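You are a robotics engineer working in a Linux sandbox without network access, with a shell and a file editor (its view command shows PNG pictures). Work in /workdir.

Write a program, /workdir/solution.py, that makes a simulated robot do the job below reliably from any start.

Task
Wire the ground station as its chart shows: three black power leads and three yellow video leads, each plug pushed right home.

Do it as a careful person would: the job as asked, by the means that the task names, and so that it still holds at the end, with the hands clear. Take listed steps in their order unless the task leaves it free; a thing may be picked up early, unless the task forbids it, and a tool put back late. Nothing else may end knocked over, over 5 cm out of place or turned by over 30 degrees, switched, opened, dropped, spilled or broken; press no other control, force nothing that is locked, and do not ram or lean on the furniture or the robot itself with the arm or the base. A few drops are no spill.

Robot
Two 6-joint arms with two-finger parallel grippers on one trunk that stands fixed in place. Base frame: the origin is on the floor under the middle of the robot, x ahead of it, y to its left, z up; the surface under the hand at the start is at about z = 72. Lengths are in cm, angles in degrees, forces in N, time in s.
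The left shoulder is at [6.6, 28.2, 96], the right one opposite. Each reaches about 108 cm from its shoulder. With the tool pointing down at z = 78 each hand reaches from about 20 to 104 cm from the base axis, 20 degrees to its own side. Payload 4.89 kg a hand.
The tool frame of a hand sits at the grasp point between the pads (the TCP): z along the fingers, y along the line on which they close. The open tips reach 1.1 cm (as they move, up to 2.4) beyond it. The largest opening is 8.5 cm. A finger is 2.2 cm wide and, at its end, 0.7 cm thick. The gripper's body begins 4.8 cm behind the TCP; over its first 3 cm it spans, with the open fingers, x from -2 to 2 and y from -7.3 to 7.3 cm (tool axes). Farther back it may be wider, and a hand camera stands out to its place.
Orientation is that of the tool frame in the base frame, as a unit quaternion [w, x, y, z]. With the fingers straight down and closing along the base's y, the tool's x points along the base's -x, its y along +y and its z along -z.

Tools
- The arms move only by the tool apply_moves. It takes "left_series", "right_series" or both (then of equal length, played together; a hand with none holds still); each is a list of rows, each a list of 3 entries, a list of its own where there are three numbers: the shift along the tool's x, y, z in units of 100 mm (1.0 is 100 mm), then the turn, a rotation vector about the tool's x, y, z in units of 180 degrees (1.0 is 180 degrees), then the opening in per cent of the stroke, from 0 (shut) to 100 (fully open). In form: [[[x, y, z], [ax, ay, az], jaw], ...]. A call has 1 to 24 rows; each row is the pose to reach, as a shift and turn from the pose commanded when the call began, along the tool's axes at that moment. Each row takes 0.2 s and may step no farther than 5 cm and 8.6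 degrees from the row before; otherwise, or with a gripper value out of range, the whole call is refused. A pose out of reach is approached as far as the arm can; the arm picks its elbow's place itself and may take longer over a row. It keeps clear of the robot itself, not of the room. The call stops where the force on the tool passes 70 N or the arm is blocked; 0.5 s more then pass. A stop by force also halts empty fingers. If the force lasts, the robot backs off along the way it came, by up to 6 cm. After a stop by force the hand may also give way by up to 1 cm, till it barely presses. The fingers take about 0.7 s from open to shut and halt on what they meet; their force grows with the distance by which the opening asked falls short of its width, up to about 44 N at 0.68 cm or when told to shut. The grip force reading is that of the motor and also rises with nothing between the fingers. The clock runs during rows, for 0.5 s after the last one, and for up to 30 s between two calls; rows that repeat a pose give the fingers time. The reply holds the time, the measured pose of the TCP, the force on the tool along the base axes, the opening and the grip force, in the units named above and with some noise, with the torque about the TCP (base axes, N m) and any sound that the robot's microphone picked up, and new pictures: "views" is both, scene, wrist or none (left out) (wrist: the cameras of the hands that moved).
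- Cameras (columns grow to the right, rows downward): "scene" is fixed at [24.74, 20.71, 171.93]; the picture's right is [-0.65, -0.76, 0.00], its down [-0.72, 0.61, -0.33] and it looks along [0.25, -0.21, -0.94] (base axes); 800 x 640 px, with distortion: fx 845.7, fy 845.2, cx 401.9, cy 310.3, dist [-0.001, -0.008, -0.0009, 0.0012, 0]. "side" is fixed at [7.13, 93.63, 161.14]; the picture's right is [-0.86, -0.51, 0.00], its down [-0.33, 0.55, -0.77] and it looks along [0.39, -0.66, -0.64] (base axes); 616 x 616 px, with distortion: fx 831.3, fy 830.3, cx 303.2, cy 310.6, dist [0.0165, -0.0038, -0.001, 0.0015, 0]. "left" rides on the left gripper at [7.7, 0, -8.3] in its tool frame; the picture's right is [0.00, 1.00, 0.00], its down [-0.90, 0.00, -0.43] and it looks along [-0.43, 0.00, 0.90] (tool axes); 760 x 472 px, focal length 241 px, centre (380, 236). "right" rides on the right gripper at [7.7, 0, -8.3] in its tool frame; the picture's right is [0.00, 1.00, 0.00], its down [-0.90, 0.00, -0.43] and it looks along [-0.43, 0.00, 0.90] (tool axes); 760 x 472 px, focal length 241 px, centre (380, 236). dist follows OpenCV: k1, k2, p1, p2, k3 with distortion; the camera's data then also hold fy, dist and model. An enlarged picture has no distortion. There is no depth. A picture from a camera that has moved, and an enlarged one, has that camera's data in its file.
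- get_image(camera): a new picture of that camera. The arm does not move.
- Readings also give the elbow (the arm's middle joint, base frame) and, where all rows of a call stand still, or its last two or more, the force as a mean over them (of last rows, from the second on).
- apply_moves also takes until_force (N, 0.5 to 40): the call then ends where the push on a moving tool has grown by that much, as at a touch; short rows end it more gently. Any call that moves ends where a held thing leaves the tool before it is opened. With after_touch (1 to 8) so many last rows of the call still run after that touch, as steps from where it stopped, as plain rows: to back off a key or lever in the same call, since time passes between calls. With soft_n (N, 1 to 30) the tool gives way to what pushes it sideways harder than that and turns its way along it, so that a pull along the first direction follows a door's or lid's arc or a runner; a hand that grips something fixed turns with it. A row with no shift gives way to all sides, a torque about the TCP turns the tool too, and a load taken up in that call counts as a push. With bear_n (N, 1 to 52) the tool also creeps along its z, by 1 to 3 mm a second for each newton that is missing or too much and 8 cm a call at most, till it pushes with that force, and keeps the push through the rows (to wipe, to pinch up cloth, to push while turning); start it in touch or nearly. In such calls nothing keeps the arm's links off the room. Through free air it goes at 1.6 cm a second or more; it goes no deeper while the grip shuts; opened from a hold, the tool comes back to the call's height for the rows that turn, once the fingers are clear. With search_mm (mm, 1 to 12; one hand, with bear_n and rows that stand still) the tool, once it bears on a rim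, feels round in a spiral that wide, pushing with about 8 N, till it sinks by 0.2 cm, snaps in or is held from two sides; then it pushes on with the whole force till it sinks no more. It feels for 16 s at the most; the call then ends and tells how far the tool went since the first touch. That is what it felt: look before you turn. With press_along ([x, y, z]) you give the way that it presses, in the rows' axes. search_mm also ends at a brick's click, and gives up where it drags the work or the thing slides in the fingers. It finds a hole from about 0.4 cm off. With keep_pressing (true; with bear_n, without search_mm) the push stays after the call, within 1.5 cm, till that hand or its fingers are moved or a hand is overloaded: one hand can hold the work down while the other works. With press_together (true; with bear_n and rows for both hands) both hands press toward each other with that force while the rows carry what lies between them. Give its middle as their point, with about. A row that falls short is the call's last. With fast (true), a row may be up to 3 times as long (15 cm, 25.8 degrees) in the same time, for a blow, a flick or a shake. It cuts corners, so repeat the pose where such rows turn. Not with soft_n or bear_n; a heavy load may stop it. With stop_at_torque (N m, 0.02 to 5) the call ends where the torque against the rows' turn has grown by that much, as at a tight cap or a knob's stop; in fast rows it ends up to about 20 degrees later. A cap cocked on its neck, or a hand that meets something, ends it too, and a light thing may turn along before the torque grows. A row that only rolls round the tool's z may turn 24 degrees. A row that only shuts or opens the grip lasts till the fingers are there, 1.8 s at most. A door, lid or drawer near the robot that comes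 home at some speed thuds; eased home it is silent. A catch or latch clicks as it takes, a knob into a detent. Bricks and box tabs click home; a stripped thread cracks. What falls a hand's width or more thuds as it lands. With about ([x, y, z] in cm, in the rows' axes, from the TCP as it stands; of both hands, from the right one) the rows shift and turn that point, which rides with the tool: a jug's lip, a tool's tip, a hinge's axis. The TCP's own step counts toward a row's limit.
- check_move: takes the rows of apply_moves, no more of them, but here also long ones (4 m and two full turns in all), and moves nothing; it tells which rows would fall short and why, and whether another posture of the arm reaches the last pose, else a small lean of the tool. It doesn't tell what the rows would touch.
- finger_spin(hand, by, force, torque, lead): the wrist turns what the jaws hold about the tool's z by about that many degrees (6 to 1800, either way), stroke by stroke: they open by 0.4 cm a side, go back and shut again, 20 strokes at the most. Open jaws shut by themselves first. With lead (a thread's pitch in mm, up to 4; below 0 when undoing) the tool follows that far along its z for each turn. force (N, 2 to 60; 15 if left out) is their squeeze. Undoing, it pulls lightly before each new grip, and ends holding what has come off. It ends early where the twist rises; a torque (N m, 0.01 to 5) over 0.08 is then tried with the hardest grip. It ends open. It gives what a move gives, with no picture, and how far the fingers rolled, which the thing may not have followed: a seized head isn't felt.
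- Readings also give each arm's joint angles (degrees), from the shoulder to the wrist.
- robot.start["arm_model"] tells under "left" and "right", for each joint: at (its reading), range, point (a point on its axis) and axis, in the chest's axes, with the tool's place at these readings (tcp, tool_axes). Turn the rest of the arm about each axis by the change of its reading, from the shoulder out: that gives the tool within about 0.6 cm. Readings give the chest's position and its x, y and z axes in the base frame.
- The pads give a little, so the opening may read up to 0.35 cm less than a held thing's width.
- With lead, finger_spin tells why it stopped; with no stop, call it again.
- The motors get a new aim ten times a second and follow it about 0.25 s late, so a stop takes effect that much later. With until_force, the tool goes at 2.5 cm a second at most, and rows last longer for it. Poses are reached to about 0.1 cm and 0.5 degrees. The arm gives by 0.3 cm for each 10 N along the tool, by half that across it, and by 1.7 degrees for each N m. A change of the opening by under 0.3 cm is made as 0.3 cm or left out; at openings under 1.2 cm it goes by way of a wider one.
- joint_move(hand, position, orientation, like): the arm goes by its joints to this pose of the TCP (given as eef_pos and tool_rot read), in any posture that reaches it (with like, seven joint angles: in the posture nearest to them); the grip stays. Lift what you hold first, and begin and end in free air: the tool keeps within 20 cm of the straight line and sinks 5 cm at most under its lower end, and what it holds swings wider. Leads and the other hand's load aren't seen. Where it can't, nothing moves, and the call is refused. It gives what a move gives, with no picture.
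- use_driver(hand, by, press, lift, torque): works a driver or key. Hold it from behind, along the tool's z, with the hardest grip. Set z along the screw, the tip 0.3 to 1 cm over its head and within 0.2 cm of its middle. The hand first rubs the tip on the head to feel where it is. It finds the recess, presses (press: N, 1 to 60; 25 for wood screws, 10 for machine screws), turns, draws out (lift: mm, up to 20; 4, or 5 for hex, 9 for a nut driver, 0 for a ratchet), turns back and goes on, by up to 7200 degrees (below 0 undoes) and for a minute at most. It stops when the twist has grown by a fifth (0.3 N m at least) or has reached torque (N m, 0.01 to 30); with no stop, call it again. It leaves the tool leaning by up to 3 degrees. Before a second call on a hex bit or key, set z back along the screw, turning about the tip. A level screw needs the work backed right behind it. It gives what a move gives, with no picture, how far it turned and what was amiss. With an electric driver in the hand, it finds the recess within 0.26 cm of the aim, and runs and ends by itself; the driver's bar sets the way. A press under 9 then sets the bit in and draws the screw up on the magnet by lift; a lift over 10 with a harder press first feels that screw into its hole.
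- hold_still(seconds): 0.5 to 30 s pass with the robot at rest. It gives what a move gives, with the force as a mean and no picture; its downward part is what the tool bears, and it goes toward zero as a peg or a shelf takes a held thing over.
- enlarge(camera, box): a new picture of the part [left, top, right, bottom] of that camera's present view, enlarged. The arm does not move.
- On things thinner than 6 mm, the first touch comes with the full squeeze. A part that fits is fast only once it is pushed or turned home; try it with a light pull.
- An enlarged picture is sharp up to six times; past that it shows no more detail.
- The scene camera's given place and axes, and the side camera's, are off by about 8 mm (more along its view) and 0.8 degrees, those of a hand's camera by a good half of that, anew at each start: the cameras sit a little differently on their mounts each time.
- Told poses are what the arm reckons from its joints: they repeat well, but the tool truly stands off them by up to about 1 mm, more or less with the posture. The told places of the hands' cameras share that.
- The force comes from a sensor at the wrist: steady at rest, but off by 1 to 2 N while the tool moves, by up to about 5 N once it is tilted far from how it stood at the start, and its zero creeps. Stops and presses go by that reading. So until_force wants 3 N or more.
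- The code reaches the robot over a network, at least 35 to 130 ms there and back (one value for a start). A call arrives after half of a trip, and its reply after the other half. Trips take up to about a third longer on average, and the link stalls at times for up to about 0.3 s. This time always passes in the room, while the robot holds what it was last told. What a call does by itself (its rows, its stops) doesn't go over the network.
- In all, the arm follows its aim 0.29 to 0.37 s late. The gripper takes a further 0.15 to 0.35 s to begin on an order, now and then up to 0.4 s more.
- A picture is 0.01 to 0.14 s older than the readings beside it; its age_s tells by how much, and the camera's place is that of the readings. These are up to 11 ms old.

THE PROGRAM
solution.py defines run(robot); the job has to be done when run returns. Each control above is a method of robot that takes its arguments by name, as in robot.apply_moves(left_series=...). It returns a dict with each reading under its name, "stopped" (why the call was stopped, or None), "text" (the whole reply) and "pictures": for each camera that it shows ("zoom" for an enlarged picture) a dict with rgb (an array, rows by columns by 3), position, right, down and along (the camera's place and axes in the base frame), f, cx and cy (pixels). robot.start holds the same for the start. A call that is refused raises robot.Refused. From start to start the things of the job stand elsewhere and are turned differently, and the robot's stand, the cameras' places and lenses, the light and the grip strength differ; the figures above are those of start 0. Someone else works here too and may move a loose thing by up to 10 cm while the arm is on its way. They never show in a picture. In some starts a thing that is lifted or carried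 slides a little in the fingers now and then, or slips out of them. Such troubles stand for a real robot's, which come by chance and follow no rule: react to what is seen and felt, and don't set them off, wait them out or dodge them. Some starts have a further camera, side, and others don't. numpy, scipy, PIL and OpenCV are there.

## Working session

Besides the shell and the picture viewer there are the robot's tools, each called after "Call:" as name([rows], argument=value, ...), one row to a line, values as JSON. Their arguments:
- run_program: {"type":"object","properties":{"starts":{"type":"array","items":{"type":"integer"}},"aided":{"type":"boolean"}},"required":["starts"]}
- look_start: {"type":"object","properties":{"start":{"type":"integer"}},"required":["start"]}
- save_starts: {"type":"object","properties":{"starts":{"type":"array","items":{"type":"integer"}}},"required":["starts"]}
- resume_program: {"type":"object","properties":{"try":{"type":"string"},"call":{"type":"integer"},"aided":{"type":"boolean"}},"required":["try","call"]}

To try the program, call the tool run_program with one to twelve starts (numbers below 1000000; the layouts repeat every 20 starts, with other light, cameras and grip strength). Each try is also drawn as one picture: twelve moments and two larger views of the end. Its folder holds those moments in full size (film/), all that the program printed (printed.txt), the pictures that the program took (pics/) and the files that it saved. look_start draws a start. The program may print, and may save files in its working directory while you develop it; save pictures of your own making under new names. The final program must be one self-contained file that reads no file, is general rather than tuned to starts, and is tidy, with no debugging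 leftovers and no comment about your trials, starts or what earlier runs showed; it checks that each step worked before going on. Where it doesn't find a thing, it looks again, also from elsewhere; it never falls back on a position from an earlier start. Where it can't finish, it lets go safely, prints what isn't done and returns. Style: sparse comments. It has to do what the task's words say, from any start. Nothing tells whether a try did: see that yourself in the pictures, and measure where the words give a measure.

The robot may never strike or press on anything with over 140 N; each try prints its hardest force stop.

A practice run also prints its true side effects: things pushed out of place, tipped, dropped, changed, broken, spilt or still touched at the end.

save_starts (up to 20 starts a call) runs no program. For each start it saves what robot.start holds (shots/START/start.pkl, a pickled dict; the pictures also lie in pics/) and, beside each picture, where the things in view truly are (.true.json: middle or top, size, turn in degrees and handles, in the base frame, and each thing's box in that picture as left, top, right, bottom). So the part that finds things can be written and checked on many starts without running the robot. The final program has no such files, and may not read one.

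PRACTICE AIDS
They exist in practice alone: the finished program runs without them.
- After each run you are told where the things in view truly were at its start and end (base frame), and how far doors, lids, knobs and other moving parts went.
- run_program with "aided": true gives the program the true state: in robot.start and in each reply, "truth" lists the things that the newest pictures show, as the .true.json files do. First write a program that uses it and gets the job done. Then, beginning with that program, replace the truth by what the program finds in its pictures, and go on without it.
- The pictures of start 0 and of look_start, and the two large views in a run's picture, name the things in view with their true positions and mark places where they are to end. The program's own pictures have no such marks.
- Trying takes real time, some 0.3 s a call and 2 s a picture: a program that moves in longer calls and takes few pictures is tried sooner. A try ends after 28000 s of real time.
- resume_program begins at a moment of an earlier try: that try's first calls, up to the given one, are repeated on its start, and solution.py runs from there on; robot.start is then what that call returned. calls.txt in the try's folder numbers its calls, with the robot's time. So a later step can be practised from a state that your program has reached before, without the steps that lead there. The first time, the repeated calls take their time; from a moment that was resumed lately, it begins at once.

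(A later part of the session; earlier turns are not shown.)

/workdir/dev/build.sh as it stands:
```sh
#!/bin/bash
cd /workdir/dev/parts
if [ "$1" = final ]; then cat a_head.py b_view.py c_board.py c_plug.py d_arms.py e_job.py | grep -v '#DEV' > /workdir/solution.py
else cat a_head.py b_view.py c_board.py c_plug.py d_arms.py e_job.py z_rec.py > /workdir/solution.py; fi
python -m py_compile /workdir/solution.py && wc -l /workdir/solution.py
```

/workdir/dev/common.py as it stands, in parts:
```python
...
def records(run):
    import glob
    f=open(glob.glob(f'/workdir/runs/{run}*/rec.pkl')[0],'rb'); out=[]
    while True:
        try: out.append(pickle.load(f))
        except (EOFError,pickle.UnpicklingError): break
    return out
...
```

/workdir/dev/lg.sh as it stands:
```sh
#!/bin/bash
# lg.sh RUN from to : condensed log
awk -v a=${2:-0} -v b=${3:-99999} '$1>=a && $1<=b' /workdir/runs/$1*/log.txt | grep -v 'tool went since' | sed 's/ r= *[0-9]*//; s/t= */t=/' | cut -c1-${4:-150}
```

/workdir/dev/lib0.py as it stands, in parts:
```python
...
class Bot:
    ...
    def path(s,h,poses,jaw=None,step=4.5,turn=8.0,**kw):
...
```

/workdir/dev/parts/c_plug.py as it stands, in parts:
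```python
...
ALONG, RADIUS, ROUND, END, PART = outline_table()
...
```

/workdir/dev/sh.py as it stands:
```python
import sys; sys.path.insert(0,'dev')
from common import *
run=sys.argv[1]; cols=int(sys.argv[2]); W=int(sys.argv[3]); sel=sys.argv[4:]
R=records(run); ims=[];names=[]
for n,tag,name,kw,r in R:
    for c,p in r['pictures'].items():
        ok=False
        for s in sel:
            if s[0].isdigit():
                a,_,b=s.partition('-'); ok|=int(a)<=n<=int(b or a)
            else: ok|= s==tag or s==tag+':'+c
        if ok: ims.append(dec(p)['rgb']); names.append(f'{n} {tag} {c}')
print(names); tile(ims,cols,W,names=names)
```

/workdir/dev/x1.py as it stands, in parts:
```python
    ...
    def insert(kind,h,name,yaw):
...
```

```bash
cd /workdir; dev/lg.sh 014_start5 0 50 170; python dev/sh.py 014_start5 3 420 choose_plug look_closer
```

```text
   0 t=0 LEAD power hub 12 V monitor 12 V
   3 t=818 table ((0.87, 0.84, [-24.65 6.78]), (0.67, 0.71, [-24.60 4.98]))
   8 t=836 table ((0.78, 0.89, [-24.65 6.88]), (0.74, 0.85, [-24.60 5.08]))
  11 t=840    [pinch] stopped in row 6 (left hand): the force on the tool changed by as much as was asked; the commanded pose now li
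  17 t=849 pinched left [-21.04 4.85 -2.96] 0.28
  20 t=855 TROUBLE advance the fingers did not close on one plug
  26 t=873 table ((1.00, 0.96, [-22.77 12.65]), (1.00, 0.95, [-25.26 5.22]))
  31 t=890 table ((1.00, 0.94, [-22.79 12.77]))
  35 t=896 pinched left [-22.66 12.76 -2.81] 1.23
  47 t=927 hanging right [-15.21 -4.43 2.46] [-0.01 0.05 -1.00] (0.98, 0.96, 0.96)
  49 t=929 close slant 33.96 toward -2.04 [0.64] [-0.00 0.00 -0.00] 0.64
['3 choose_plug zoom', '8 look_closer zoom', '26 choose_plug zoom', '31 look_closer zoom']
```

View /workdir/dev/m0.png

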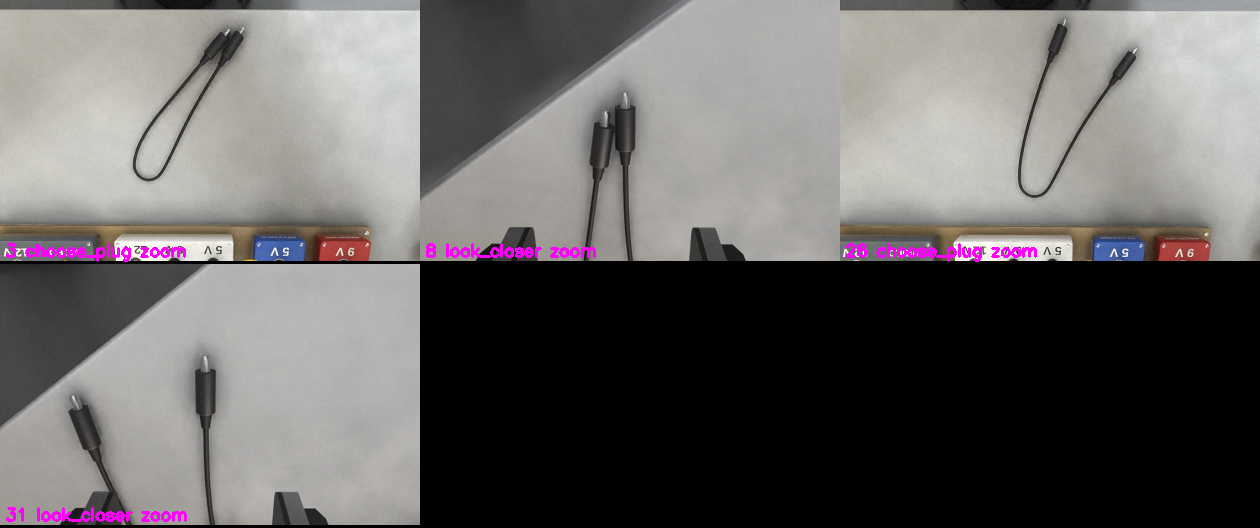

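```bash
cd /workdir; dev/lg.sh 013_start5 240 280 150; dev/lg.sh 013_start10 240 285 150; python - <<'E'
import sys; sys.path.insert(0,'dev')
from common import *
for run,a,b in (('013_start5',257,263),('013_start10',260,265)):
  for n,tag,name,kw,r in records(run):
    if a<=n<=b and not name.startswith('note'):
        print(run,n,tag,name,r.get('t'),[(r.get(h+'_eef_pos'),r.get(h+'_gripper_width'),r.get(h+'_force')) for h in('left','right')], len(kw.get('right_series',[])))
E
```

```text
 242 t=531 picked right [-9.89 1.66 -2.80] 1.23
 254 t=563 hanging left [-14.26 -4.41 2.55] [-0.09 0.04 -1.00] (0.96, 0.97, 0.92)
 256 t=565 close slant 40.48 toward 4.48 [0.91] [-0.02 -0.01 -0.01] 0.93
 259 t=568 grasp left [-0.02 0.01 -0.02] 0.99 1.23
 261 t=575    [retake] stopped in row 12 (right hand): the held thing left the tool
 261 t=575 TROUBLE advance stopped in row 12 (right hand): the held thing left the tool; the commanded pose is now the measured one
 273 t=603 hanging right [-16.97 -4.41 2.39] [-0.25 0.06 -0.97] (0.95, 0.94, 0.97)
 275 t=606 close slant 40.34 toward 4.34 [0.91] [0.00 0.01 0.01] 0.91
 278 t=608 grasp right [0.01 0.03 0.01] 0.99 1.19
 240 t=528 table ((0.94, 0.78, [-24.04 11.66]), (0.79, 0.72, [-20.68 11.97]))
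 244 t=534 picked right [-24.04 11.66 -2.80] 1.25
 257 t=567 hanging left [-14.27 -0.07 2.37] [-0.00 -0.04 -1.00] (0.97, 0.97, 0.86)
 259 t=569 close slant 33.86 toward -2.14 [0.87] [-0.02 -0.03 0.03] 0.87
 262 t=572 grasp left [0.00 -0.10 0.01] 0.99 1.25
 263 t=575    [side_by_side] heard: thud | stopped in row 12 (right hand): the held thing left the tool
 263 t=575 TROUBLE advance stopped in row 12 (right hand): the held thing left the tool; the commanded pose is now the measured one
 277 t=615 hanging right [-16.52 3.11 3.01] [-0.35 0.07 -0.93] (0.98, 0.97, 0.91)
 279 t=618 close slant 42.70 toward 6.70 [0.89] [0.04 -0.01 0.01] 0.89
 282 t=620 grasp right [-0.04 0.08 -0.05] 0.99 1.25
013_start5 257 close_on apply_moves 566.2 [([55.81, 0.94, 81.15], 5.0, [-1.2, -2.5, -0.5]), ([51.84, -5.98, 112.95], 1.23, [1.3, -1.3, 0.0])] 0
013_start5 258 close_on apply_moves 567.8 [([55.81, 0.94, 81.15], 1.23, [-1.4, -2.6, -0.8]), ([51.84, -5.98, 112.95], 1.23, [1.0, -1.2, 0.2])] 0
013_start5 259 close_on enlarge None [(None, None, None), (None, None, None)] 0
013_start5 260 side_by_side apply_moves 571.7 [([54.84, 11.08, 96.62], 1.23, [-1.2, -3.0, -0.8]), ([55.02, -10.91, 96.69], 1.23, [1.4, -1.9, 0.2])] 15
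013_start5 261 retake apply_moves 574.7 [([52.92, 4.85, 111.51], 1.23, [-0.4, 1.6, 0.4]), ([55.0, -2.55, 85.62], 0.0, [1.0, -1.4, 1.4])] 14
013_start5 262 attempt hold_still 576.3 [([52.92, 4.85, 111.5], 1.23, [-0.2, 1.4, 0.1]), ([55.0, -2.55, 85.63], 0.0, [1.1, -1.5, 0.9])] 0
013_start5 263 park apply_moves 581.9 [([52.93, 4.84, 111.5], 1.23, [-0.4, 1.4, 0.8]), ([52.92, -32.32, 102.92], 0.0, [1.2, 0.0, 0.0])] 24
013_start10 260 close_on apply_moves 570.3 [([50.53, 0.55, 81.06], 5.03, [0.6, 1.1, 0.0]), ([46.85, -6.07, 113.07], 1.25, [-1.3, 0.4, -1.4])] 0
013_start10 261 close_on apply_moves 571.9 [([50.44, 0.59, 81.08], 1.25, [0.6, 0.8, 0.0]), ([46.85, -6.08, 113.07], 1.25, [-1.4, 0.1, -1.4])] 0
013_start10 262 close_on enlarge None [(None, None, None), (None, None, None)] 0
013_start10 263 side_by_side apply_moves 575.3 [([50.0, 8.34, 94.85], 1.25, [0.1, 0.0, -0.3]), ([49.28, -9.75, 100.73], 0.0, [-1.1, 0.0, -0.2])] 15
013_start10 264 attempt hold_still 576.9 [([50.0, 8.33, 94.85], 1.25, [0.3, 0.1, -0.3]), ([49.28, -9.74, 100.73], 0.0, [-0.9, 0.0, -0.2])] 0
013_start10 265 park apply_moves 582.5 [([50.01, 8.32, 94.85], 1.25, [0.3, 0.0, -0.4]), ([47.84, -39.17, 104.73], 0.0, [-0.2, 0.8, 0.4])] 24
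```

```bash
cd /workdir; dev/build.sh; cat > dev/odd.sh <<'E'
#!/bin/bash
# odd.sh RUNPREFIX : unusual events in all starts of a run
for d in /workdir/runs/$1*; do r=$(basename $d); echo "== $r"; grep -v 'tool went since' $d/log.txt | sed 's/ r= *[0-9]*//; s/t= */t=/' | awk '/ close /{n++; if ($NF<0.5 || /\] \[[^]]*0\.[2-9][0-9][^]]*\] [0-9.]+$/) print; next} / hanging /{h++; next} / grasp /{ if ($(NF-1)<0.6 || /\[[^]]*0\.[3-9][0-9][^]]*\]/) print; next} /socket .* None/{print; next} /table|pinched| socket |LEAD|survey|heard: (a )?snap/{next} / pushed .*True/{next} / gap .* (-0\.[01][0-9]|0\.0[0-8])$/{next} {print} END{print "close",n,"hanging",h}' | cut -c1-${2:-130}; done
E
chmod +x dev/odd.sh
```

```text
1170 /workdir/solution.py
```

Call:
run_program(starts=[12,13,14,15,16,17,18,19,21,22,24,27], aided=true)

```text
start 12: the program ran to its end; ended at 941 s after 440 calls; force stops 0; side effects: none; picture: runs/015_start12/film.png
truly, at the start (base frame, cm): power lead middle [36.9, 25.6, 72.0]; power plug middle [40.9, 16.0, 72.6], turned 32.0 degrees; power plug middle [43.8, 17.8, 72.6], turned 32.0 degrees; power lead middle [46.4, 19.8, 72.2]; power plug middle [45.3, 9.2, 72.6], turned -141.0 degrees; power plug middle [48.6, 10.0, 72.6], turned -102.0 degrees; power lead middle [59.2, 26.9, 72.2]; power plug middle [54.9, 18.2, 72.6], turned -175.0 degrees; power plug middle [57.7, 16.4, 72.6], turned -41.0 degrees; video lead middle [43.3, -14.9, 72.3]; video plug middle [39.8, -4.8, 72.6], turned -24.0 degrees; video plug middle [43.2, -4.2, 72.6], turned -136.0 degrees; video lead middle [50.4, -1.2, 72.3]; video plug middle [53.3, 9.0, 72.6], turned -59.0 degrees; video plug middle [56.4, 7.5, 72.6], turned -171.0 degrees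; video lead middle [55.8, -16.6, 72.3]
truly, at the end (base frame, cm): power lead middle [64.3, 13.0, 86.8]; power plug middle [65.3, 9.3, 76.8], turned 111.0 degrees; power plug middle [65.6, 17.5, 76.8], turned -74.0 degrees; power lead middle [69.3, 15.4, 82.0]; power plug middle [65.6, 25.5, 76.8], turned -83.0 degrees; power plug middle [65.4, 4.5, 76.8], turned 128.0 degrees; power lead middle [61.4, -7.6, 80.4]; power plug middle [65.8, -15.0, 76.8], turned 80.0 degrees; power plug middle [65.4, -0.3, 76.8], turned -42.0 degrees; video lead middle [68.8, 14.3, 82.3]; video plug middle [70.6, 25.5, 76.6], turned 79.0 degrees; video plug middle [71.7, 4.5, 76.6], turned -95.0 degrees; video lead middle [66.0, 12.4, 78.6]; video plug middle [70.6, 17.5, 76.6], turned 87.0 degrees; video plug middle [71.7, 9.3, 76.6], turned -108.0 degrees; video lead middle [64.5, -1.5, 79.2]

start 13: the program ran to its end; ended at 926 s after 432 calls; force stops 0; side effects: none; picture: runs/015_start13/film.png
truly, at the start (base frame, cm): power lead middle [52.6, 34.8, 72.3]; power plug middle [47.8, 25.6, 72.6], turned -87.0 degrees; power plug middle [51.1, 24.5, 72.6], turned -96.0 degrees; power lead middle [46.8, 22.7, 72.6]; power plug middle [48.7, 12.5, 72.6], turned 15.0 degrees; power plug middle [51.8, 13.8, 72.6], turned 19.0 degrees; power lead middle [58.9, 21.8, 72.3]; power plug middle [60.8, 11.6, 72.6], turned -67.0 degrees; power plug middle [64.0, 12.8, 72.6], turned -72.0 degrees; video lead middle [48.0, -8.2, 72.3]; video plug middle [45.2, 2.0, 72.6], turned -28.0 degrees; video plug middle [48.6, 2.4, 72.6], turned -140.0 degrees; video lead middle [54.5, -5.3, 72.3]; video plug middle [53.5, 5.3, 72.6], turned -38.0 degrees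; video plug middle [56.9, 5.0, 72.6], turned -150.0 degrees; video lead middle [63.5, -5.3, 72.3]
truly, at the end (base frame, cm): power lead middle [74.5, 20.3, 82.0]; power plug middle [70.6, 30.5, 76.8], turned -75.0 degrees; power plug middle [70.4, 9.5, 76.8], turned 128.0 degrees; power lead middle [65.9, 18.2, 78.3]; power plug middle [70.4, 14.3, 76.8], turned 64.0 degrees; power plug middle [70.6, 22.5, 76.8], turned -39.0 degrees; power lead middle [66.0, -2.6, 82.2]; power plug middle [70.8, -10.0, 76.8], turned 88.0 degrees; power plug middle [70.4, 4.7, 76.8], turned -69.0 degrees; video lead middle [72.9, 19.8, 82.4]; video plug middle [75.6, 30.5, 76.6], turned 81.0 degrees; video plug middle [76.7, 9.5, 76.6], turned -95.0 degrees; video lead middle [69.7, 3.4, 78.8]; video plug middle [76.7, 4.7, 76.6], turned 94.0 degrees; video plug middle [70.8, -4.0, 76.6], turned -110.0 degrees; video lead middle [71.1, 17.4, 78.8]

start 14: the program ran to its end; ended at 1107 s after 502 calls; force stops 0; side effects: none; picture: runs/015_start14/film.png
truly, at the start (base frame, cm): power lead middle [41.5, 12.9, 72.3]; power plug middle [42.6, 2.6, 72.6], turned -90.0 degrees; power plug middle [45.8, 3.5, 72.6], turned -64.0 degrees; power lead middle [47.8, 2.6, 72.5]; power plug middle [47.5, -7.6, 72.6], turned -173.0 degrees; power plug middle [50.8, -7.3, 72.6], turned -170.0 degrees; power lead middle [53.2, 2.7, 72.3]; power plug middle [56.0, -7.4, 72.6], turned -72.0 degrees; power plug middle [59.1, -5.9, 72.6], turned -51.0 degrees; video lead middle [40.2, -32.3, 72.4]; video plug middle [42.0, -21.3, 72.6], turned 164.0 degrees; video plug middle [46.4, -23.8, 72.6], turned 151.0 degrees; video lead middle [45.3, -24.9, 72.3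]; video plug middle [44.2, -14.8, 72.6], turned 173.0 degrees; video plug middle [47.7, -14.1, 72.6], turned -26.0 degrees; video lead middle [59.1, -25.5, 72.2]
truly, at the end (base frame, cm): power lead middle [61.4, -22.5, 79.0]; power plug middle [65.8, -30.0, 76.8], turned 72.0 degrees; power plug middle [65.4, -15.3, 76.8], turned -58.0 degrees; power lead middle [69.9, 0.3, 82.1]; power plug middle [65.6, 10.5, 76.8], turned -79.0 degrees; power plug middle [65.4, -10.5, 76.8], turned 129.0 degrees; power lead middle [71.4, -2.2, 81.6]; power plug middle [65.4, -5.7, 76.8], turned 98.0 degrees; power plug middle [65.6, 2.5, 76.8], turned -74.0 degrees; video lead middle [73.7, -20.7, 82.7]; video plug middle [65.8, -24.0, 76.6], turned -27.0 degrees; video plug middle [71.7, -15.3, 76.6], turned 104.0 degrees; video lead middle [75.2, -0.4, 79.9]; video plug middle [71.7, -10.5, 76.6], turned -108.0 degrees; video plug middle [70.6, 10.5, 76.6], turned 57.0 degrees; video lead middle [66.2, -2.6, 78.7]
advance: the plug did not go into monitor VIDEO

start 15: the program ran to its end; ended at 989 s after 468 calls; force stops 0; side effects: none; picture: runs/015_start15/film.png
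truly, at the start (base frame, cm): power lead middle [39.5, 15.2, 72.3]; power plug middle [41.0, 4.8, 72.6], turned 7.0 degrees; power plug middle [42.3, 5.6, 72.6], turned -61.0 degrees; power lead middle [54.3, 24.4, 72.3]; power plug middle [49.9, 15.0, 72.6], turned -131.0 degrees; power plug middle [53.2, 14.0, 72.6], turned -91.0 degrees; power lead middle [47.6, 11.1, 72.3]; power plug middle [50.5, 1.2, 72.6], turned -145.0 degrees; power plug middle [53.6, 2.5, 72.6], turned -27.0 degrees; video lead middle [38.2, -18.4, 72.2]; video plug middle [41.2, -8.2, 72.6], turned 154.0 degrees; video plug middle [44.2, -9.7, 72.6], turned 155.0 degrees; video lead middle [50.6, -17.1, 72.3]; video plug middle [48.8, -6.6, 72.6], turned -34.0 degrees; video plug middle [52.2, -6.6, 72.6], turned -146.0 degrees; video lead middle [58.7, -23.3, 72.3]
truly, at the end (base frame, cm): power lead middle [65.8, -12.5, 86.3]; power plug middle [65.8, -20.0, 76.8], turned 93.0 degrees; power plug middle [65.4, -5.3, 76.8], turned -77.0 degrees; power lead middle [63.7, 10.0, 84.7]; power plug middle [65.4, -0.5, 76.8], turned 111.0 degrees; power plug middle [65.6, 20.5, 76.8], turned -81.0 degrees; power lead middle [71.2, 9.3, 80.9]; power plug middle [65.6, 12.5, 76.8], turned -71.0 degrees; power plug middle [65.4, 4.3, 76.8], turned 128.0 degrees; video lead middle [64.9, -6.7, 78.8]; video plug middle [71.7, -5.3, 76.6], turned 112.0 degrees; video plug middle [65.8, -14.0, 76.6], turned -131.0 degrees; video lead middle [66.2, 7.4, 78.7]; video plug middle [70.6, 12.5, 76.6], turned 87.0 degrees; video plug middle [71.7, 4.3, 76.6], turned -121.0 degrees; video lead middle [67.4, 9.7, 79.9]
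advance: the fingers did not close on one plug

start 16: the program ran to its end; ended at 2175 s after 978 calls; force stops 0; side effects: none; picture: runs/015_start16/film.png
truly, at the start (base frame, cm): power lead middle [35.8, 21.3, 72.3]; power plug middle [31.5, 11.8, 72.6], turned -102.0 degrees; power plug middle [34.8, 10.9, 72.6], turned -108.0 degrees; power lead middle [40.9, 13.1, 72.3]; power plug middle [37.9, 3.2, 72.6], turned -94.0 degrees; power plug middle [41.3, 2.7, 72.6], turned -100.0 degrees; power lead middle [48.2, 7.2, 72.3]; power plug middle [47.2, -3.2, 72.6], turned -83.0 degrees; power plug middle [50.6, -3.0, 72.6], turned -89.0 degrees; video lead middle [39.0, -27.9, 72.3]; video plug middle [32.1, -19.8, 72.6], turned 9.0 degrees; video plug middle [35.0, -18.1, 72.6], turned -138.0 degrees; video lead middle [35.5, -15.4, 72.7]; video plug middle [38.2, -5.3, 72.6], turned 169.0 degrees; video plug middle [41.2, -6.7, 72.6], turned 172.0 degrees; video lead middle [49.2, -23.4, 72.2]
truly, at the end (base frame, cm): power lead middle [61.0, 4.3, 81.2]; power plug middle [55.5, 7.5, 76.9], turned -70.0 degrees; power plug middle [55.4, -0.7, 76.8], turned 129.0 degrees; power lead middle [55.5, -15.6, 78.4]; power plug middle [55.8, -25.0, 76.8], turned 2.0 degrees; power plug middle [55.4, -10.3, 76.8], turned -52.0 degrees; power lead middle [48.3, 7.2, 72.3]; power plug middle [47.2, -3.2, 72.6], turned -57.0 degrees; power plug middle [50.6, -3.0, 72.6], turned -89.0 degrees; video lead middle [58.0, 4.2, 79.7]; video plug middle [60.6, 15.5, 76.6], turned 76.0 degrees; video plug middle [61.7, -5.5, 76.6], turned -84.0 degrees; video lead middle [56.4, 3.1, 78.0]; video plug middle [60.6, 7.5, 76.6], turned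 113.0 degrees; video plug middle [61.7, -0.7, 76.6], turned -123.0 degrees; video lead middle [54.6, -13.7, 79.2]
advance: the plug did not go into hub 9 V
advance: the plug did not go into hub 9 V
advance: the plug did not go into hub 9 V
advance: the plug did not go into hub 9 V
advance: the plug did not go into hub 9 V
advance: the plug did not go into hub 9 V
advance: the plug did not go into hub 9 V
advance: the plug did not go into hub 9 V
advance: the plug did not go into hub 9 V
advance: the plug did not go into hub 9 V
advance: the plug did not go into hub 9 V
advance: the plug did not go into red 9 V
advance: the plug could not be drawn out
advance: the plug could not be drawn out
advance: the plug could not be drawn out
advance: the plug could not be drawn out
advance: the plug could not be drawn out
advance: the plug could not be drawn out
advance: the plug could not be drawn out
advance: the plug could not be drawn out
advance: the plug could not be drawn out
advance: the plug could not be drawn out
advance: the plug could not be drawn out
advance: the plug could not be drawn out
Not done: the power lead from red 9 V to hub 9 V.

start 17: the program ran to its end; ended at 1054 s after 483 calls; force stops 0; side effects: none; picture: runs/015_start17/film.png
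truly, at the start (base frame, cm): power lead middle [41.3, 35.8, 72.3]; power plug middle [41.8, 25.4, 72.6], turned -75.0 degrees; power plug middle [45.1, 26.1, 72.6], turned -81.0 degrees; power lead middle [47.5, 35.2, 72.3]; power plug middle [49.3, 24.9, 72.6], turned -81.0 degrees; power plug middle [52.5, 26.1, 72.6], turned -73.0 degrees; power lead middle [58.6, 27.3, 72.2]; power plug middle [55.0, 17.7, 72.6], turned -52.0 degrees; power plug middle [58.3, 16.8, 72.6], turned -69.0 degrees; video lead middle [47.5, 2.8, 72.3]; video plug middle [42.7, 12.2, 72.6], turned -11.0 degrees; video plug middle [46.0, 13.3, 72.6], turned 0.0 degrees; video lead middle [54.8, -3.5, 72.3]; video plug middle [47.7, 4.3, 72.6], turned 133.0 degrees; video plug middle [50.6, 6.2, 72.6], turned -6.0 degrees; video lead middle [59.0, -4.5, 72.7]
truly, at the end (base frame, cm): power lead middle [69.9, 21.5, 82.5]; power plug middle [65.6, 22.5, 76.8], turned -78.0 degrees; power plug middle [65.4, 14.3, 76.8], turned 131.0 degrees; power lead middle [61.8, 20.1, 80.8]; power plug middle [65.3, 9.5, 76.9], turned 79.0 degrees; power plug middle [65.6, 30.5, 76.8], turned -60.0 degrees; power lead middle [60.9, -2.6, 81.2]; power plug middle [65.8, -10.0, 76.8], turned 77.0 degrees; power plug middle [65.4, 4.7, 76.8], turned -56.0 degrees; video lead middle [74.7, 17.7, 85.6]; video plug middle [70.6, 22.5, 76.6], turned 69.0 degrees; video plug middle [71.7, 14.3, 76.6], turned -88.0 degrees; video lead middle [64.7, 3.4, 78.8]; video plug middle [71.7, 4.7, 76.6], turned 92.0 degrees; video plug middle [65.8, -4.0, 76.6], turned -112.0 degrees; video lead middle [68.2, 19.8, 79.0]
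advance: the fingers did not close on one plug

start 18: the program ran to its end; ended at 909 s after 440 calls; force stops 0; side effects: none; picture: runs/015_start18/film.png
truly, at the start (base frame, cm): power lead middle [36.9, 24.4, 72.3]; power plug middle [35.4, 14.1, 72.6], turned -86.0 degrees; power plug middle [38.8, 14.2, 72.6], turned -91.0 degrees; power lead middle [42.4, 17.2, 72.3]; power plug middle [41.0, 6.8, 72.6], turned -85.0 degrees; power plug middle [44.4, 6.9, 72.6], turned -91.0 degrees; power lead middle [54.2, 27.1, 72.2]; power plug middle [51.1, 17.4, 72.6], turned -74.0 degrees; power plug middle [54.3, 16.6, 72.6], turned -42.0 degrees; video lead middle [47.4, 1.4, 72.2]; video plug middle [49.0, 8.2, 72.6], turned 12.0 degrees; video plug middle [52.1, 9.4, 72.6], turned -150.0 degrees; video lead middle [44.1, -14.4, 72.3]; video plug middle [42.0, -4.0, 72.6], turned -161.0 degrees; video plug middle [45.4, -3.8, 72.6], turned -98.0 degrees; video lead middle [54.0, -14.8, 72.2]
truly, at the end (base frame, cm): power lead middle [66.0, 12.4, 82.2]; power plug middle [60.4, 9.3, 76.8], turned 107.0 degrees; power plug middle [60.6, 17.5, 76.8], turned -89.0 degrees; power lead middle [64.6, 15.2, 82.6]; power plug middle [60.6, 25.5, 76.8], turned -63.0 degrees; power plug middle [60.4, 4.5, 76.8], turned 128.0 degrees; power lead middle [56.6, -7.6, 83.2]; power plug middle [60.8, -15.0, 76.8], turned 92.0 degrees; power plug middle [60.4, -0.3, 76.8], turned -63.0 degrees; video lead middle [63.5, 13.3, 79.3]; video plug middle [65.6, 17.5, 76.6], turned 159.0 degrees; video plug middle [66.7, 9.3, 76.6], turned -175.0 degrees; video lead middle [62.7, 14.7, 79.5]; video plug middle [65.6, 25.5, 76.6], turned 104.0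 degrees; video plug middle [66.7, 4.5, 76.6], turned -121.0 degrees; video lead middle [59.8, -1.6, 78.9]

start 19: the program ran to its end; ended at 1905 s after 779 calls; force stops 0; side effects: none; picture: runs/015_start19/film.png
truly, at the start (base frame, cm): power lead middle [44.3, 14.5, 72.2]; power plug middle [45.3, 4.2, 72.6], turned 5.0 degrees; power plug middle [48.6, 5.1, 72.6], turned -5.0 degrees; power lead middle [51.6, 21.4, 72.3]; power plug middle [52.9, 11.1, 72.6], turned -99.0 degrees; power plug middle [56.2, 12.1, 72.6], turned 8.0 degrees; power lead middle [58.2, 12.1, 72.2]; power plug middle [56.8, 1.6, 72.6], turned -149.0 degrees; power plug middle [60.0, 2.8, 72.6], turned -19.0 degrees; video lead middle [44.7, -20.0, 72.3]; video plug middle [45.2, -9.4, 72.6], turned -60.0 degrees; video plug middle [48.5, -10.1, 72.6], turned -159.0 degrees; video lead middle [55.5, -19.0, 72.3]; video plug middle [52.9, -8.7, 72.6], turned -68.0 degrees; video plug middle [56.3, -8.4, 72.6], turned -101.0 degrees; video lead middle [61.5, -16.0, 72.3]
truly, at the end (base frame, cm): power lead middle [68.5, 9.5, 78.1]; power plug middle [70.4, -0.5, 76.9], turned 103.0 degrees; power plug middle [70.6, 20.5, 76.8], turned -86.0 degrees; power lead middle [73.8, 9.8, 78.6]; power plug middle [70.4, 4.3, 76.8], turned 94.0 degrees; power plug middle [70.6, 12.5, 76.8], turned 73.0 degrees; power lead middle [75.0, -13.1, 82.7]; power plug middle [70.4, -5.3, 76.8], turned -118.0 degrees; power plug middle [70.8, -20.0, 76.8], turned 57.0 degrees; video lead middle [78.4, -12.6, 82.5]; video plug middle [70.8, -14.0, 76.6], turned -108.0 degrees; video plug middle [76.7, -5.3, 76.6], turned 51.0 degrees; video lead middle [73.0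, 9.9, 78.8]; video plug middle [75.6, 20.5, 76.6], turned 75.0 degrees; video plug middle [76.7, -0.5, 76.6], turned -99.0 degrees; video lead middle [58.0, 5.1, 73.5]
advance: the plug did not go into hub 12 V
advance: the plug did not go into blue 5 V
Not done: the video lead from blue VIDEO to IN A.

start 21: the program ran to its end; ended at 857 s after 429 calls; force stops 0; side effects: none; picture: runs/015_start21/film.png
truly, at the start (base frame, cm): power lead middle [38.8, 16.6, 72.2]; power plug middle [40.5, 6.4, 72.6], turned 19.0 degrees; power plug middle [43.7, 7.5, 72.6], turned 19.0 degrees; power lead middle [55.3, 25.9, 72.3]; power plug middle [53.2, 15.7, 72.6], turned -48.0 degrees; power plug middle [56.8, 15.5, 72.6], turned 164.0 degrees; power lead middle [57.0, 12.6, 72.3]; power plug middle [52.7, 3.1, 72.6], turned -174.0 degrees; power plug middle [56.0, 2.2, 72.6], turned -114.0 degrees; video lead middle [40.0, -21.3, 72.3]; video plug middle [39.9, -10.6, 72.6], turned -42.0 degrees; video plug middle [43.3, -11.2, 72.6], turned -155.0 degrees; video lead middle [48.8, -13.5, 72.3]; video plug middle [44.8, -3.6, 72.6], turned -21.0 degrees; video plug middle [48.1, -2.9, 72.6], turned -133.0 degrees; video lead middle [59.0, -15.7, 72.2]
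truly, at the end (base frame, cm): power lead middle [60.1, 7.9, 81.3]; power plug middle [65.4, 4.3, 76.8], turned 63.0 degrees; power plug middle [65.5, 12.5, 76.9], turned -56.0 degrees; power lead middle [65.2, -12.6, 86.3]; power plug middle [65.8, -20.0, 76.8], turned 109.0 degrees; power plug middle [65.4, -5.3, 76.8], turned -84.0 degrees; power lead middle [64.0, 10.0, 85.0]; power plug middle [65.4, -0.5, 76.8], turned 109.0 degrees; power plug middle [65.6, 20.5, 76.8], turned -75.0 degrees; video lead middle [67.2, -8.2, 86.2]; video plug middle [71.7, -5.3, 76.6], turned 75.0 degrees; video plug middle [65.8, -14.0, 76.6], turned -95.0 degrees; video lead middle [72.2, 8.5, 86.7]; video plug middle [70.6, 12.5, 76.6], turned 69.0 degrees; video plug middle [71.7, 4.3, 76.6], turned -87.0 degrees; video lead middle [67.9, 9.8, 79.6]

start 22: the program ran to its end; ended at 964 s after 437 calls; force stops 0; side effects: none; picture: runs/015_start22/film.png
truly, at the start (base frame, cm): power lead middle [49.7, 15.6, 72.4]; power plug middle [46.0, 6.0, 72.6], turned -13.0 degrees; power plug middle [49.1, 5.2, 72.6], turned -9.0 degrees; power lead middle [53.2, 12.7, 72.3]; power plug middle [52.9, 2.3, 72.6], turned -67.0 degrees; power plug middle [56.3, 2.8, 72.6], turned -98.0 degrees; power lead middle [64.0, 22.4, 72.2]; power plug middle [60.4, 12.8, 72.6], turned -52.0 degrees; power plug middle [63.7, 11.9, 72.6], turned -56.0 degrees; video lead middle [48.1, -16.8, 72.3]; video plug middle [45.1, -6.6, 72.6], turned -27.0 degrees; video plug middle [48.5, -6.2, 72.6], turned -139.0 degrees; video lead middle [54.0, -24.2, 72.3]; video plug middle [53.9, -13.6, 72.6], turned -43.0 degrees; video plug middle [57.2, -14.1, 72.6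], turned -155.0 degrees; video lead middle [64.5, -8.8, 72.2]
truly, at the end (base frame, cm): power lead middle [75.8, -12.0, 82.3]; power plug middle [70.4, -5.3, 76.8], turned -70.0 degrees; power plug middle [70.8, -20.0, 76.8], turned 128.0 degrees; power lead middle [67.2, 10.0, 82.9]; power plug middle [70.3, -0.5, 76.9], turned 93.0 degrees; power plug middle [70.6, 20.5, 76.8], turned -72.0 degrees; power lead middle [68.8, 7.4, 86.2]; power plug middle [70.4, 4.3, 76.8], turned 93.0 degrees; power plug middle [70.6, 12.5, 76.8], turned -58.0 degrees; video lead middle [75.6, 8.4, 86.8]; video plug middle [75.6, 12.5, 76.6], turned 77.0 degrees; video plug middle [76.7, 4.3, 76.6], turned -94.0 degrees; video lead middle [80.2, 9.7, 79.8]; video plug middle [76.7, -0.5, 76.6], turned -105.0 degrees; video plug middle [75.6, 20.5, 76.6], turned 51.0 degrees; video lead middle [70.0, -6.6, 79.7]

start 24: the program ran to its end; ended at 956 s after 445 calls; force stops 0; side effects: none; picture: runs/015_start24/film.png
truly, at the start (base frame, cm): power lead middle [37.2, 27.6, 72.4]; power plug middle [31.5, 18.8, 72.6], turned -21.0 degrees; power plug middle [34.8, 17.6, 72.6], turned -17.0 degrees; power lead middle [38.5, 21.1, 72.3]; power plug middle [38.5, 10.6, 72.6], turned -44.0 degrees; power plug middle [41.9, 11.3, 72.6], turned -92.0 degrees; power lead middle [48.1, 17.3, 72.3]; power plug middle [45.5, 7.2, 72.6], turned -92.0 degrees; power plug middle [48.9, 7.0, 72.6], turned -97.0 degrees; video lead middle [32.6, -3.8, 72.3]; video plug middle [30.8, 6.6, 72.6], turned -72.0 degrees; video plug middle [34.2, 6.7, 72.6], turned -172.0 degrees; video lead middle [38.0, -10.8, 72.4]; video plug middle [39.2, -0.4, 72.6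], turned 178.0 degrees; video plug middle [42.6, -1.8, 72.7], turned -2.0 degrees; video lead middle [48.1, -11.7, 72.3]
truly, at the end (base frame, cm): power lead middle [54.3, 15.0, 85.0]; power plug middle [55.4, 4.5, 76.8], turned 111.0 degrees; power plug middle [55.6, 25.5, 76.8], turned -87.0 degrees; power lead middle [52.6, 12.7, 85.7]; power plug middle [55.4, 9.3, 76.8], turned 80.0 degrees; power plug middle [55.6, 17.5, 76.8], turned -60.0 degrees; power lead middle [51.3, -7.6, 83.1]; power plug middle [55.8, -15.0, 76.8], turned 91.0 degrees; power plug middle [55.4, -0.3, 76.8], turned -69.0 degrees; video lead middle [62.0, 13.5, 86.8]; video plug middle [60.6, 17.5, 76.6], turned 69.0 degrees; video plug middle [61.7, 9.3, 76.6], turned -86.0 degrees; video lead middle [65.1, 14.5, 80.2]; video plug middle [60.6, 25.5, 76.6], turned -127.0 degrees; video plug middle [61.7, 4.5, 76.6], turned 55.0 degrees; video lead middle [54.5, -1.6, 79.2]

start 27: the program ran to its end; ended at 1288 s after 569 calls; force stops 0; side effects: none; picture: runs/015_start27/film.png
truly, at the start (base frame, cm): power lead middle [40.1, 10.3, 72.3]; power plug middle [40.9, 0.0, 72.6], turned -73.0 degrees; power plug middle [44.2, 0.8, 72.6], turned -79.0 degrees; power lead middle [48.7, 14.5, 72.3]; power plug middle [47.6, 4.2, 72.6], turned -84.0 degrees; power plug middle [51.0, 4.3, 72.6], turned -90.0 degrees; power lead middle [57.7, 9.3, 72.3]; power plug middle [56.8, -1.1, 72.6], turned -82.0 degrees; power plug middle [60.2, -0.8, 72.6], turned -88.0 degrees; video lead middle [40.9, -29.9, 72.3]; video plug middle [39.7, -19.3, 72.6], turned -37.0 degrees; video plug middle [43.1, -19.5, 72.6], turned -149.0 degrees; video lead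 middle [50.6, -20.1, 72.3]; video plug middle [47.9, -9.9, 72.6], turned -28.0 degrees; video plug middle [51.3, -9.5, 72.6], turned -140.0 degrees; video lead middle [57.9, -20.2, 72.3]
truly, at the end (base frame, cm): power lead middle [63.2, 5.4, 77.4]; power plug middle [65.4, -0.7, 76.8], turned 74.0 degrees; power plug middle [65.6, 7.5, 76.8], turned 30.0 degrees; power lead middle [69.4, 5.2, 82.6]; power plug middle [65.6, 15.5, 76.8], turned -72.0 degrees; power plug middle [65.4, -5.5, 76.8], turned 131.0 degrees; power lead middle [61.5, -17.5, 83.8]; power plug middle [65.8, -25.0, 76.8], turned 111.0 degrees; power plug middle [65.4, -10.3, 76.8], turned -78.0 degrees; video lead middle [75.8, 4.0, 84.9]; video plug middle [70.6, 7.5, 76.6], turned 72.0 degrees; video plug middle [71.7, -0.7, 76.6], turned -89.0 degrees; video lead middle [73.5, -17.7, 82.5]; video plug middle [65.8, -19.0, 76.6], turned -106.0 degrees; video plug middle [71.7, -10.3, 76.6], turned 52.0 degrees; video lead middle [67.6, 4.8, 80.1]
```

```bash
cd /workdir; for s in 12 13 14 15 17 18 21 22 24 27; do dev/odd.sh 015_start$s 120; done
```

```text
== 015_start12
 280 t=586 socket hub 5 V None
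 285 t=614 pushed [-0.14 -0.04 0.41] False
 288 t=616 socket hub 5 V None
 433 t=922 grasp right [1.06 -0.02 1.10] 0.55 1.23
close 12 hanging 12
== 015_start13
 279 t=593 socket hub 5 V None
 425 t=910 grasp right [0.08 -0.13 0.09] 0.55 1.22
close 12 hanging 12
== 015_start14
 225 t=483 pushed [0.79 0.11 0.78] False
 233 t=514 pushed [0.11 0.60 1.16] False
 241 t=544 pushed [0.05 0.64 1.19] False
 249 t=574 pushed [0.10 0.54 1.14] False
 250 t=575 TROUBLE advance the plug did not go into monitor VIDEO
 258 t=597    [draw_out] heard: pop
 349 t=781 socket hub 5 V None
close 13 hanging 13
== 015_start15
 279 t=575 socket hub 5 V None
 383 t=808    [pinch] stopped in row 6 (right hand): the force on the tool changed by as much as was asked; the commande
 455 t=964 pushed [0.09 -0.04 0.25] False
close 13 hanging 12
== 015_start17
 148 t=316 pushed [0.12 -0.01 0.24] False
 190 t=416    [pinch] stopped in row 6 (left hand): the force on the tool changed by as much as was asked; the commanded
 247 t=525 socket OUT None
 386 t=840 pushed [0.03 0.02 0.38] False
close 13 hanging 12
== 015_start18
  96 t=204 socket blue VIDEO None
  98 t=208    [seat] stopped in row 9 (left hand): the force on the tool changed by as much as was asked; the commanded 
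close 12 hanging 13
== 015_start21
close 12 hanging 12
== 015_start22
 348 t=769 pushed [-0.30 -0.03 0.42] False
close 12 hanging 12
== 015_start24
 291 t=618 pushed [0.14 -0.05 0.42] False
 356 t=760 pushed [0.12 0.08 0.35] False
close 12 hanging 12
== 015_start27
 296 t=620    [park] heard: pop, thud
 349 t=739 pushed [-0.05 -0.02 0.31] False
 357 t=762 pushed [0.07 0.01 0.25] False
 450 t=960 recheck blue VIDEO -0.04
 456 t=978 recheck IN A -0.06
 461 t=996 recheck red VIDEO -0.06
 466 t=1012 recheck IN B -0.06
 472 t=1032 recheck OUT 0.00
 478 t=1050 recheck monitor VIDEO -0.02
 484 t=1066 recheck blue 5 V -0.34
 490 t=1084 recheck hub 5 V -0.04
 495 t=1101 recheck red 9 V -0.08
 500 t=1117 recheck hub 9 V -0.04
 506 t=1136 recheck hub 12 V -0.04
 511 t=1153 recheck monitor 12 V -0.02
 518 t=1175    [draw_out] heard: pop
 558 t=1262 socket blue 5 V None
close 13 hanging 14
```

```bash
cd /workdir; grep -n LEAD runs/015_start16/log.txt | cut -c1-90; a=$(grep 'LEAD power red' runs/015_start16/log.txt | head -1 | awk '{print $1}'); dev/lg.sh 015_start16 $a $((a+110)) 140; python dev/sh.py 015_start16 3 500 $((a+28))-$((a+90))
```

```text
3:  29 t=   64 r=  80 LEAD video blue VIDEO IN A
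23:  96 t=  205 r= 327 LEAD video red VIDEO IN B
43: 161 t=  337 r= 535 LEAD video OUT monitor VIDEO
63: 228 t=  474 r= 735 LEAD power blue 5 V hub 5 V
83: 295 t=  616 r= 970 LEAD power red 9 V hub 9 V
174: 647 t= 1340 r=2446 LEAD power hub 12 V monitor 12 V
208: 793 t= 1727 r=2964 LEAD video OUT monitor VIDEO
224: 840 t= 1829 r=3133 LEAD power red 9 V hub 9 V
 295 t=616 LEAD power red 9 V hub 9 V
 298 t=625 table ((1.00, 0.86, [-17.43 8.81]), (1.00, 0.85, [-14.07 8.36]), (1.00, 0.81, [-8.18 2.48]), (-1.04, 0.49, [-4.65 6.19]))
 301 t=634 table ((1.00, 0.85, [-17.45 8.77]), (1.00, 0.84, [-14.09 8.32]))
 305 t=641 pinched right [-17.45 8.77 -2.80] 1.22
 317 t=672 hanging left [-14.85 5.12 2.59] [0.03 -0.06 -1.00] (0.97, 0.97, 0.90)
 319 t=674 close slant 32.40 toward -3.60 [0.81] [-0.03 -0.03 0.01] 0.78
 322 t=677 grasp left [-0.02 -0.09 -0.03] 0.99 1.19
 333 t=697 hanging right [-16.36 5.15 3.45] [-0.20 -0.01 -0.98] (0.99, 0.98, 0.96)
 335 t=699 close slant 41.98 toward 5.98 [0.82] [-0.00 -0.00 -0.01] 0.84
 338 t=702 grasp right [0.04 0.12 0.05] 0.99 1.19
 344 t=715 grasp right [0.06 0.12 0.07] 0.94 1.19
 344 t=715 socket hub 9 V [0.04 0.00 0.00]
 346 t=734 pushed [0.12 0.03 0.42] False
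 349 t=736 grasp right [-0.54 0.08 -0.61] 0.61 1.22
 349 t=736 TROUBLE advance the plug did not go into hub 9 V
 361 t=760 hanging right [-16.88 5.80 3.41] [-0.25 0.07 -0.96] (0.98, 0.98, 0.98)
 363 t=762 close slant 39.70 toward 3.70 [0.89] [0.02 0.01 0.03] 0.89
 366 t=764 grasp right [-0.01 0.10 -0.01] 0.99 1.19
 372 t=777 grasp right [-0.24 0.05 -0.29] 0.67 1.19
 372 t=777 TROUBLE advance the plug did not go into hub 9 V
 384 t=801 hanging right [-17.08 6.27 3.24] [-0.26 0.08 -0.96] (0.99, 0.99, 0.93)
 386 t=803 close slant 39.70 toward 3.70 [0.94] [0.07 0.01 0.07] 0.88
 389 t=806 grasp right [0.04 0.10 0.05] 0.99 1.19
 395 t=819 grasp right [-0.27 0.06 -0.32] 0.70 1.22
 395 t=819 TROUBLE advance the plug did not go into hub 9 V
['329 watch zoom', '331 watch zoom', '333 watch zoom', '335 close_on zoom', '338 close_on zoom', '344 seat zoom', '349 seat zoom', '357 watch zoom', '359 watch zoom', '361 watch zoom', '363 close_on zoom', '366 close_on zoom', '372 seat zoom', '380 watch zoom', '382 watch zoom', '384 watch zoom']
```

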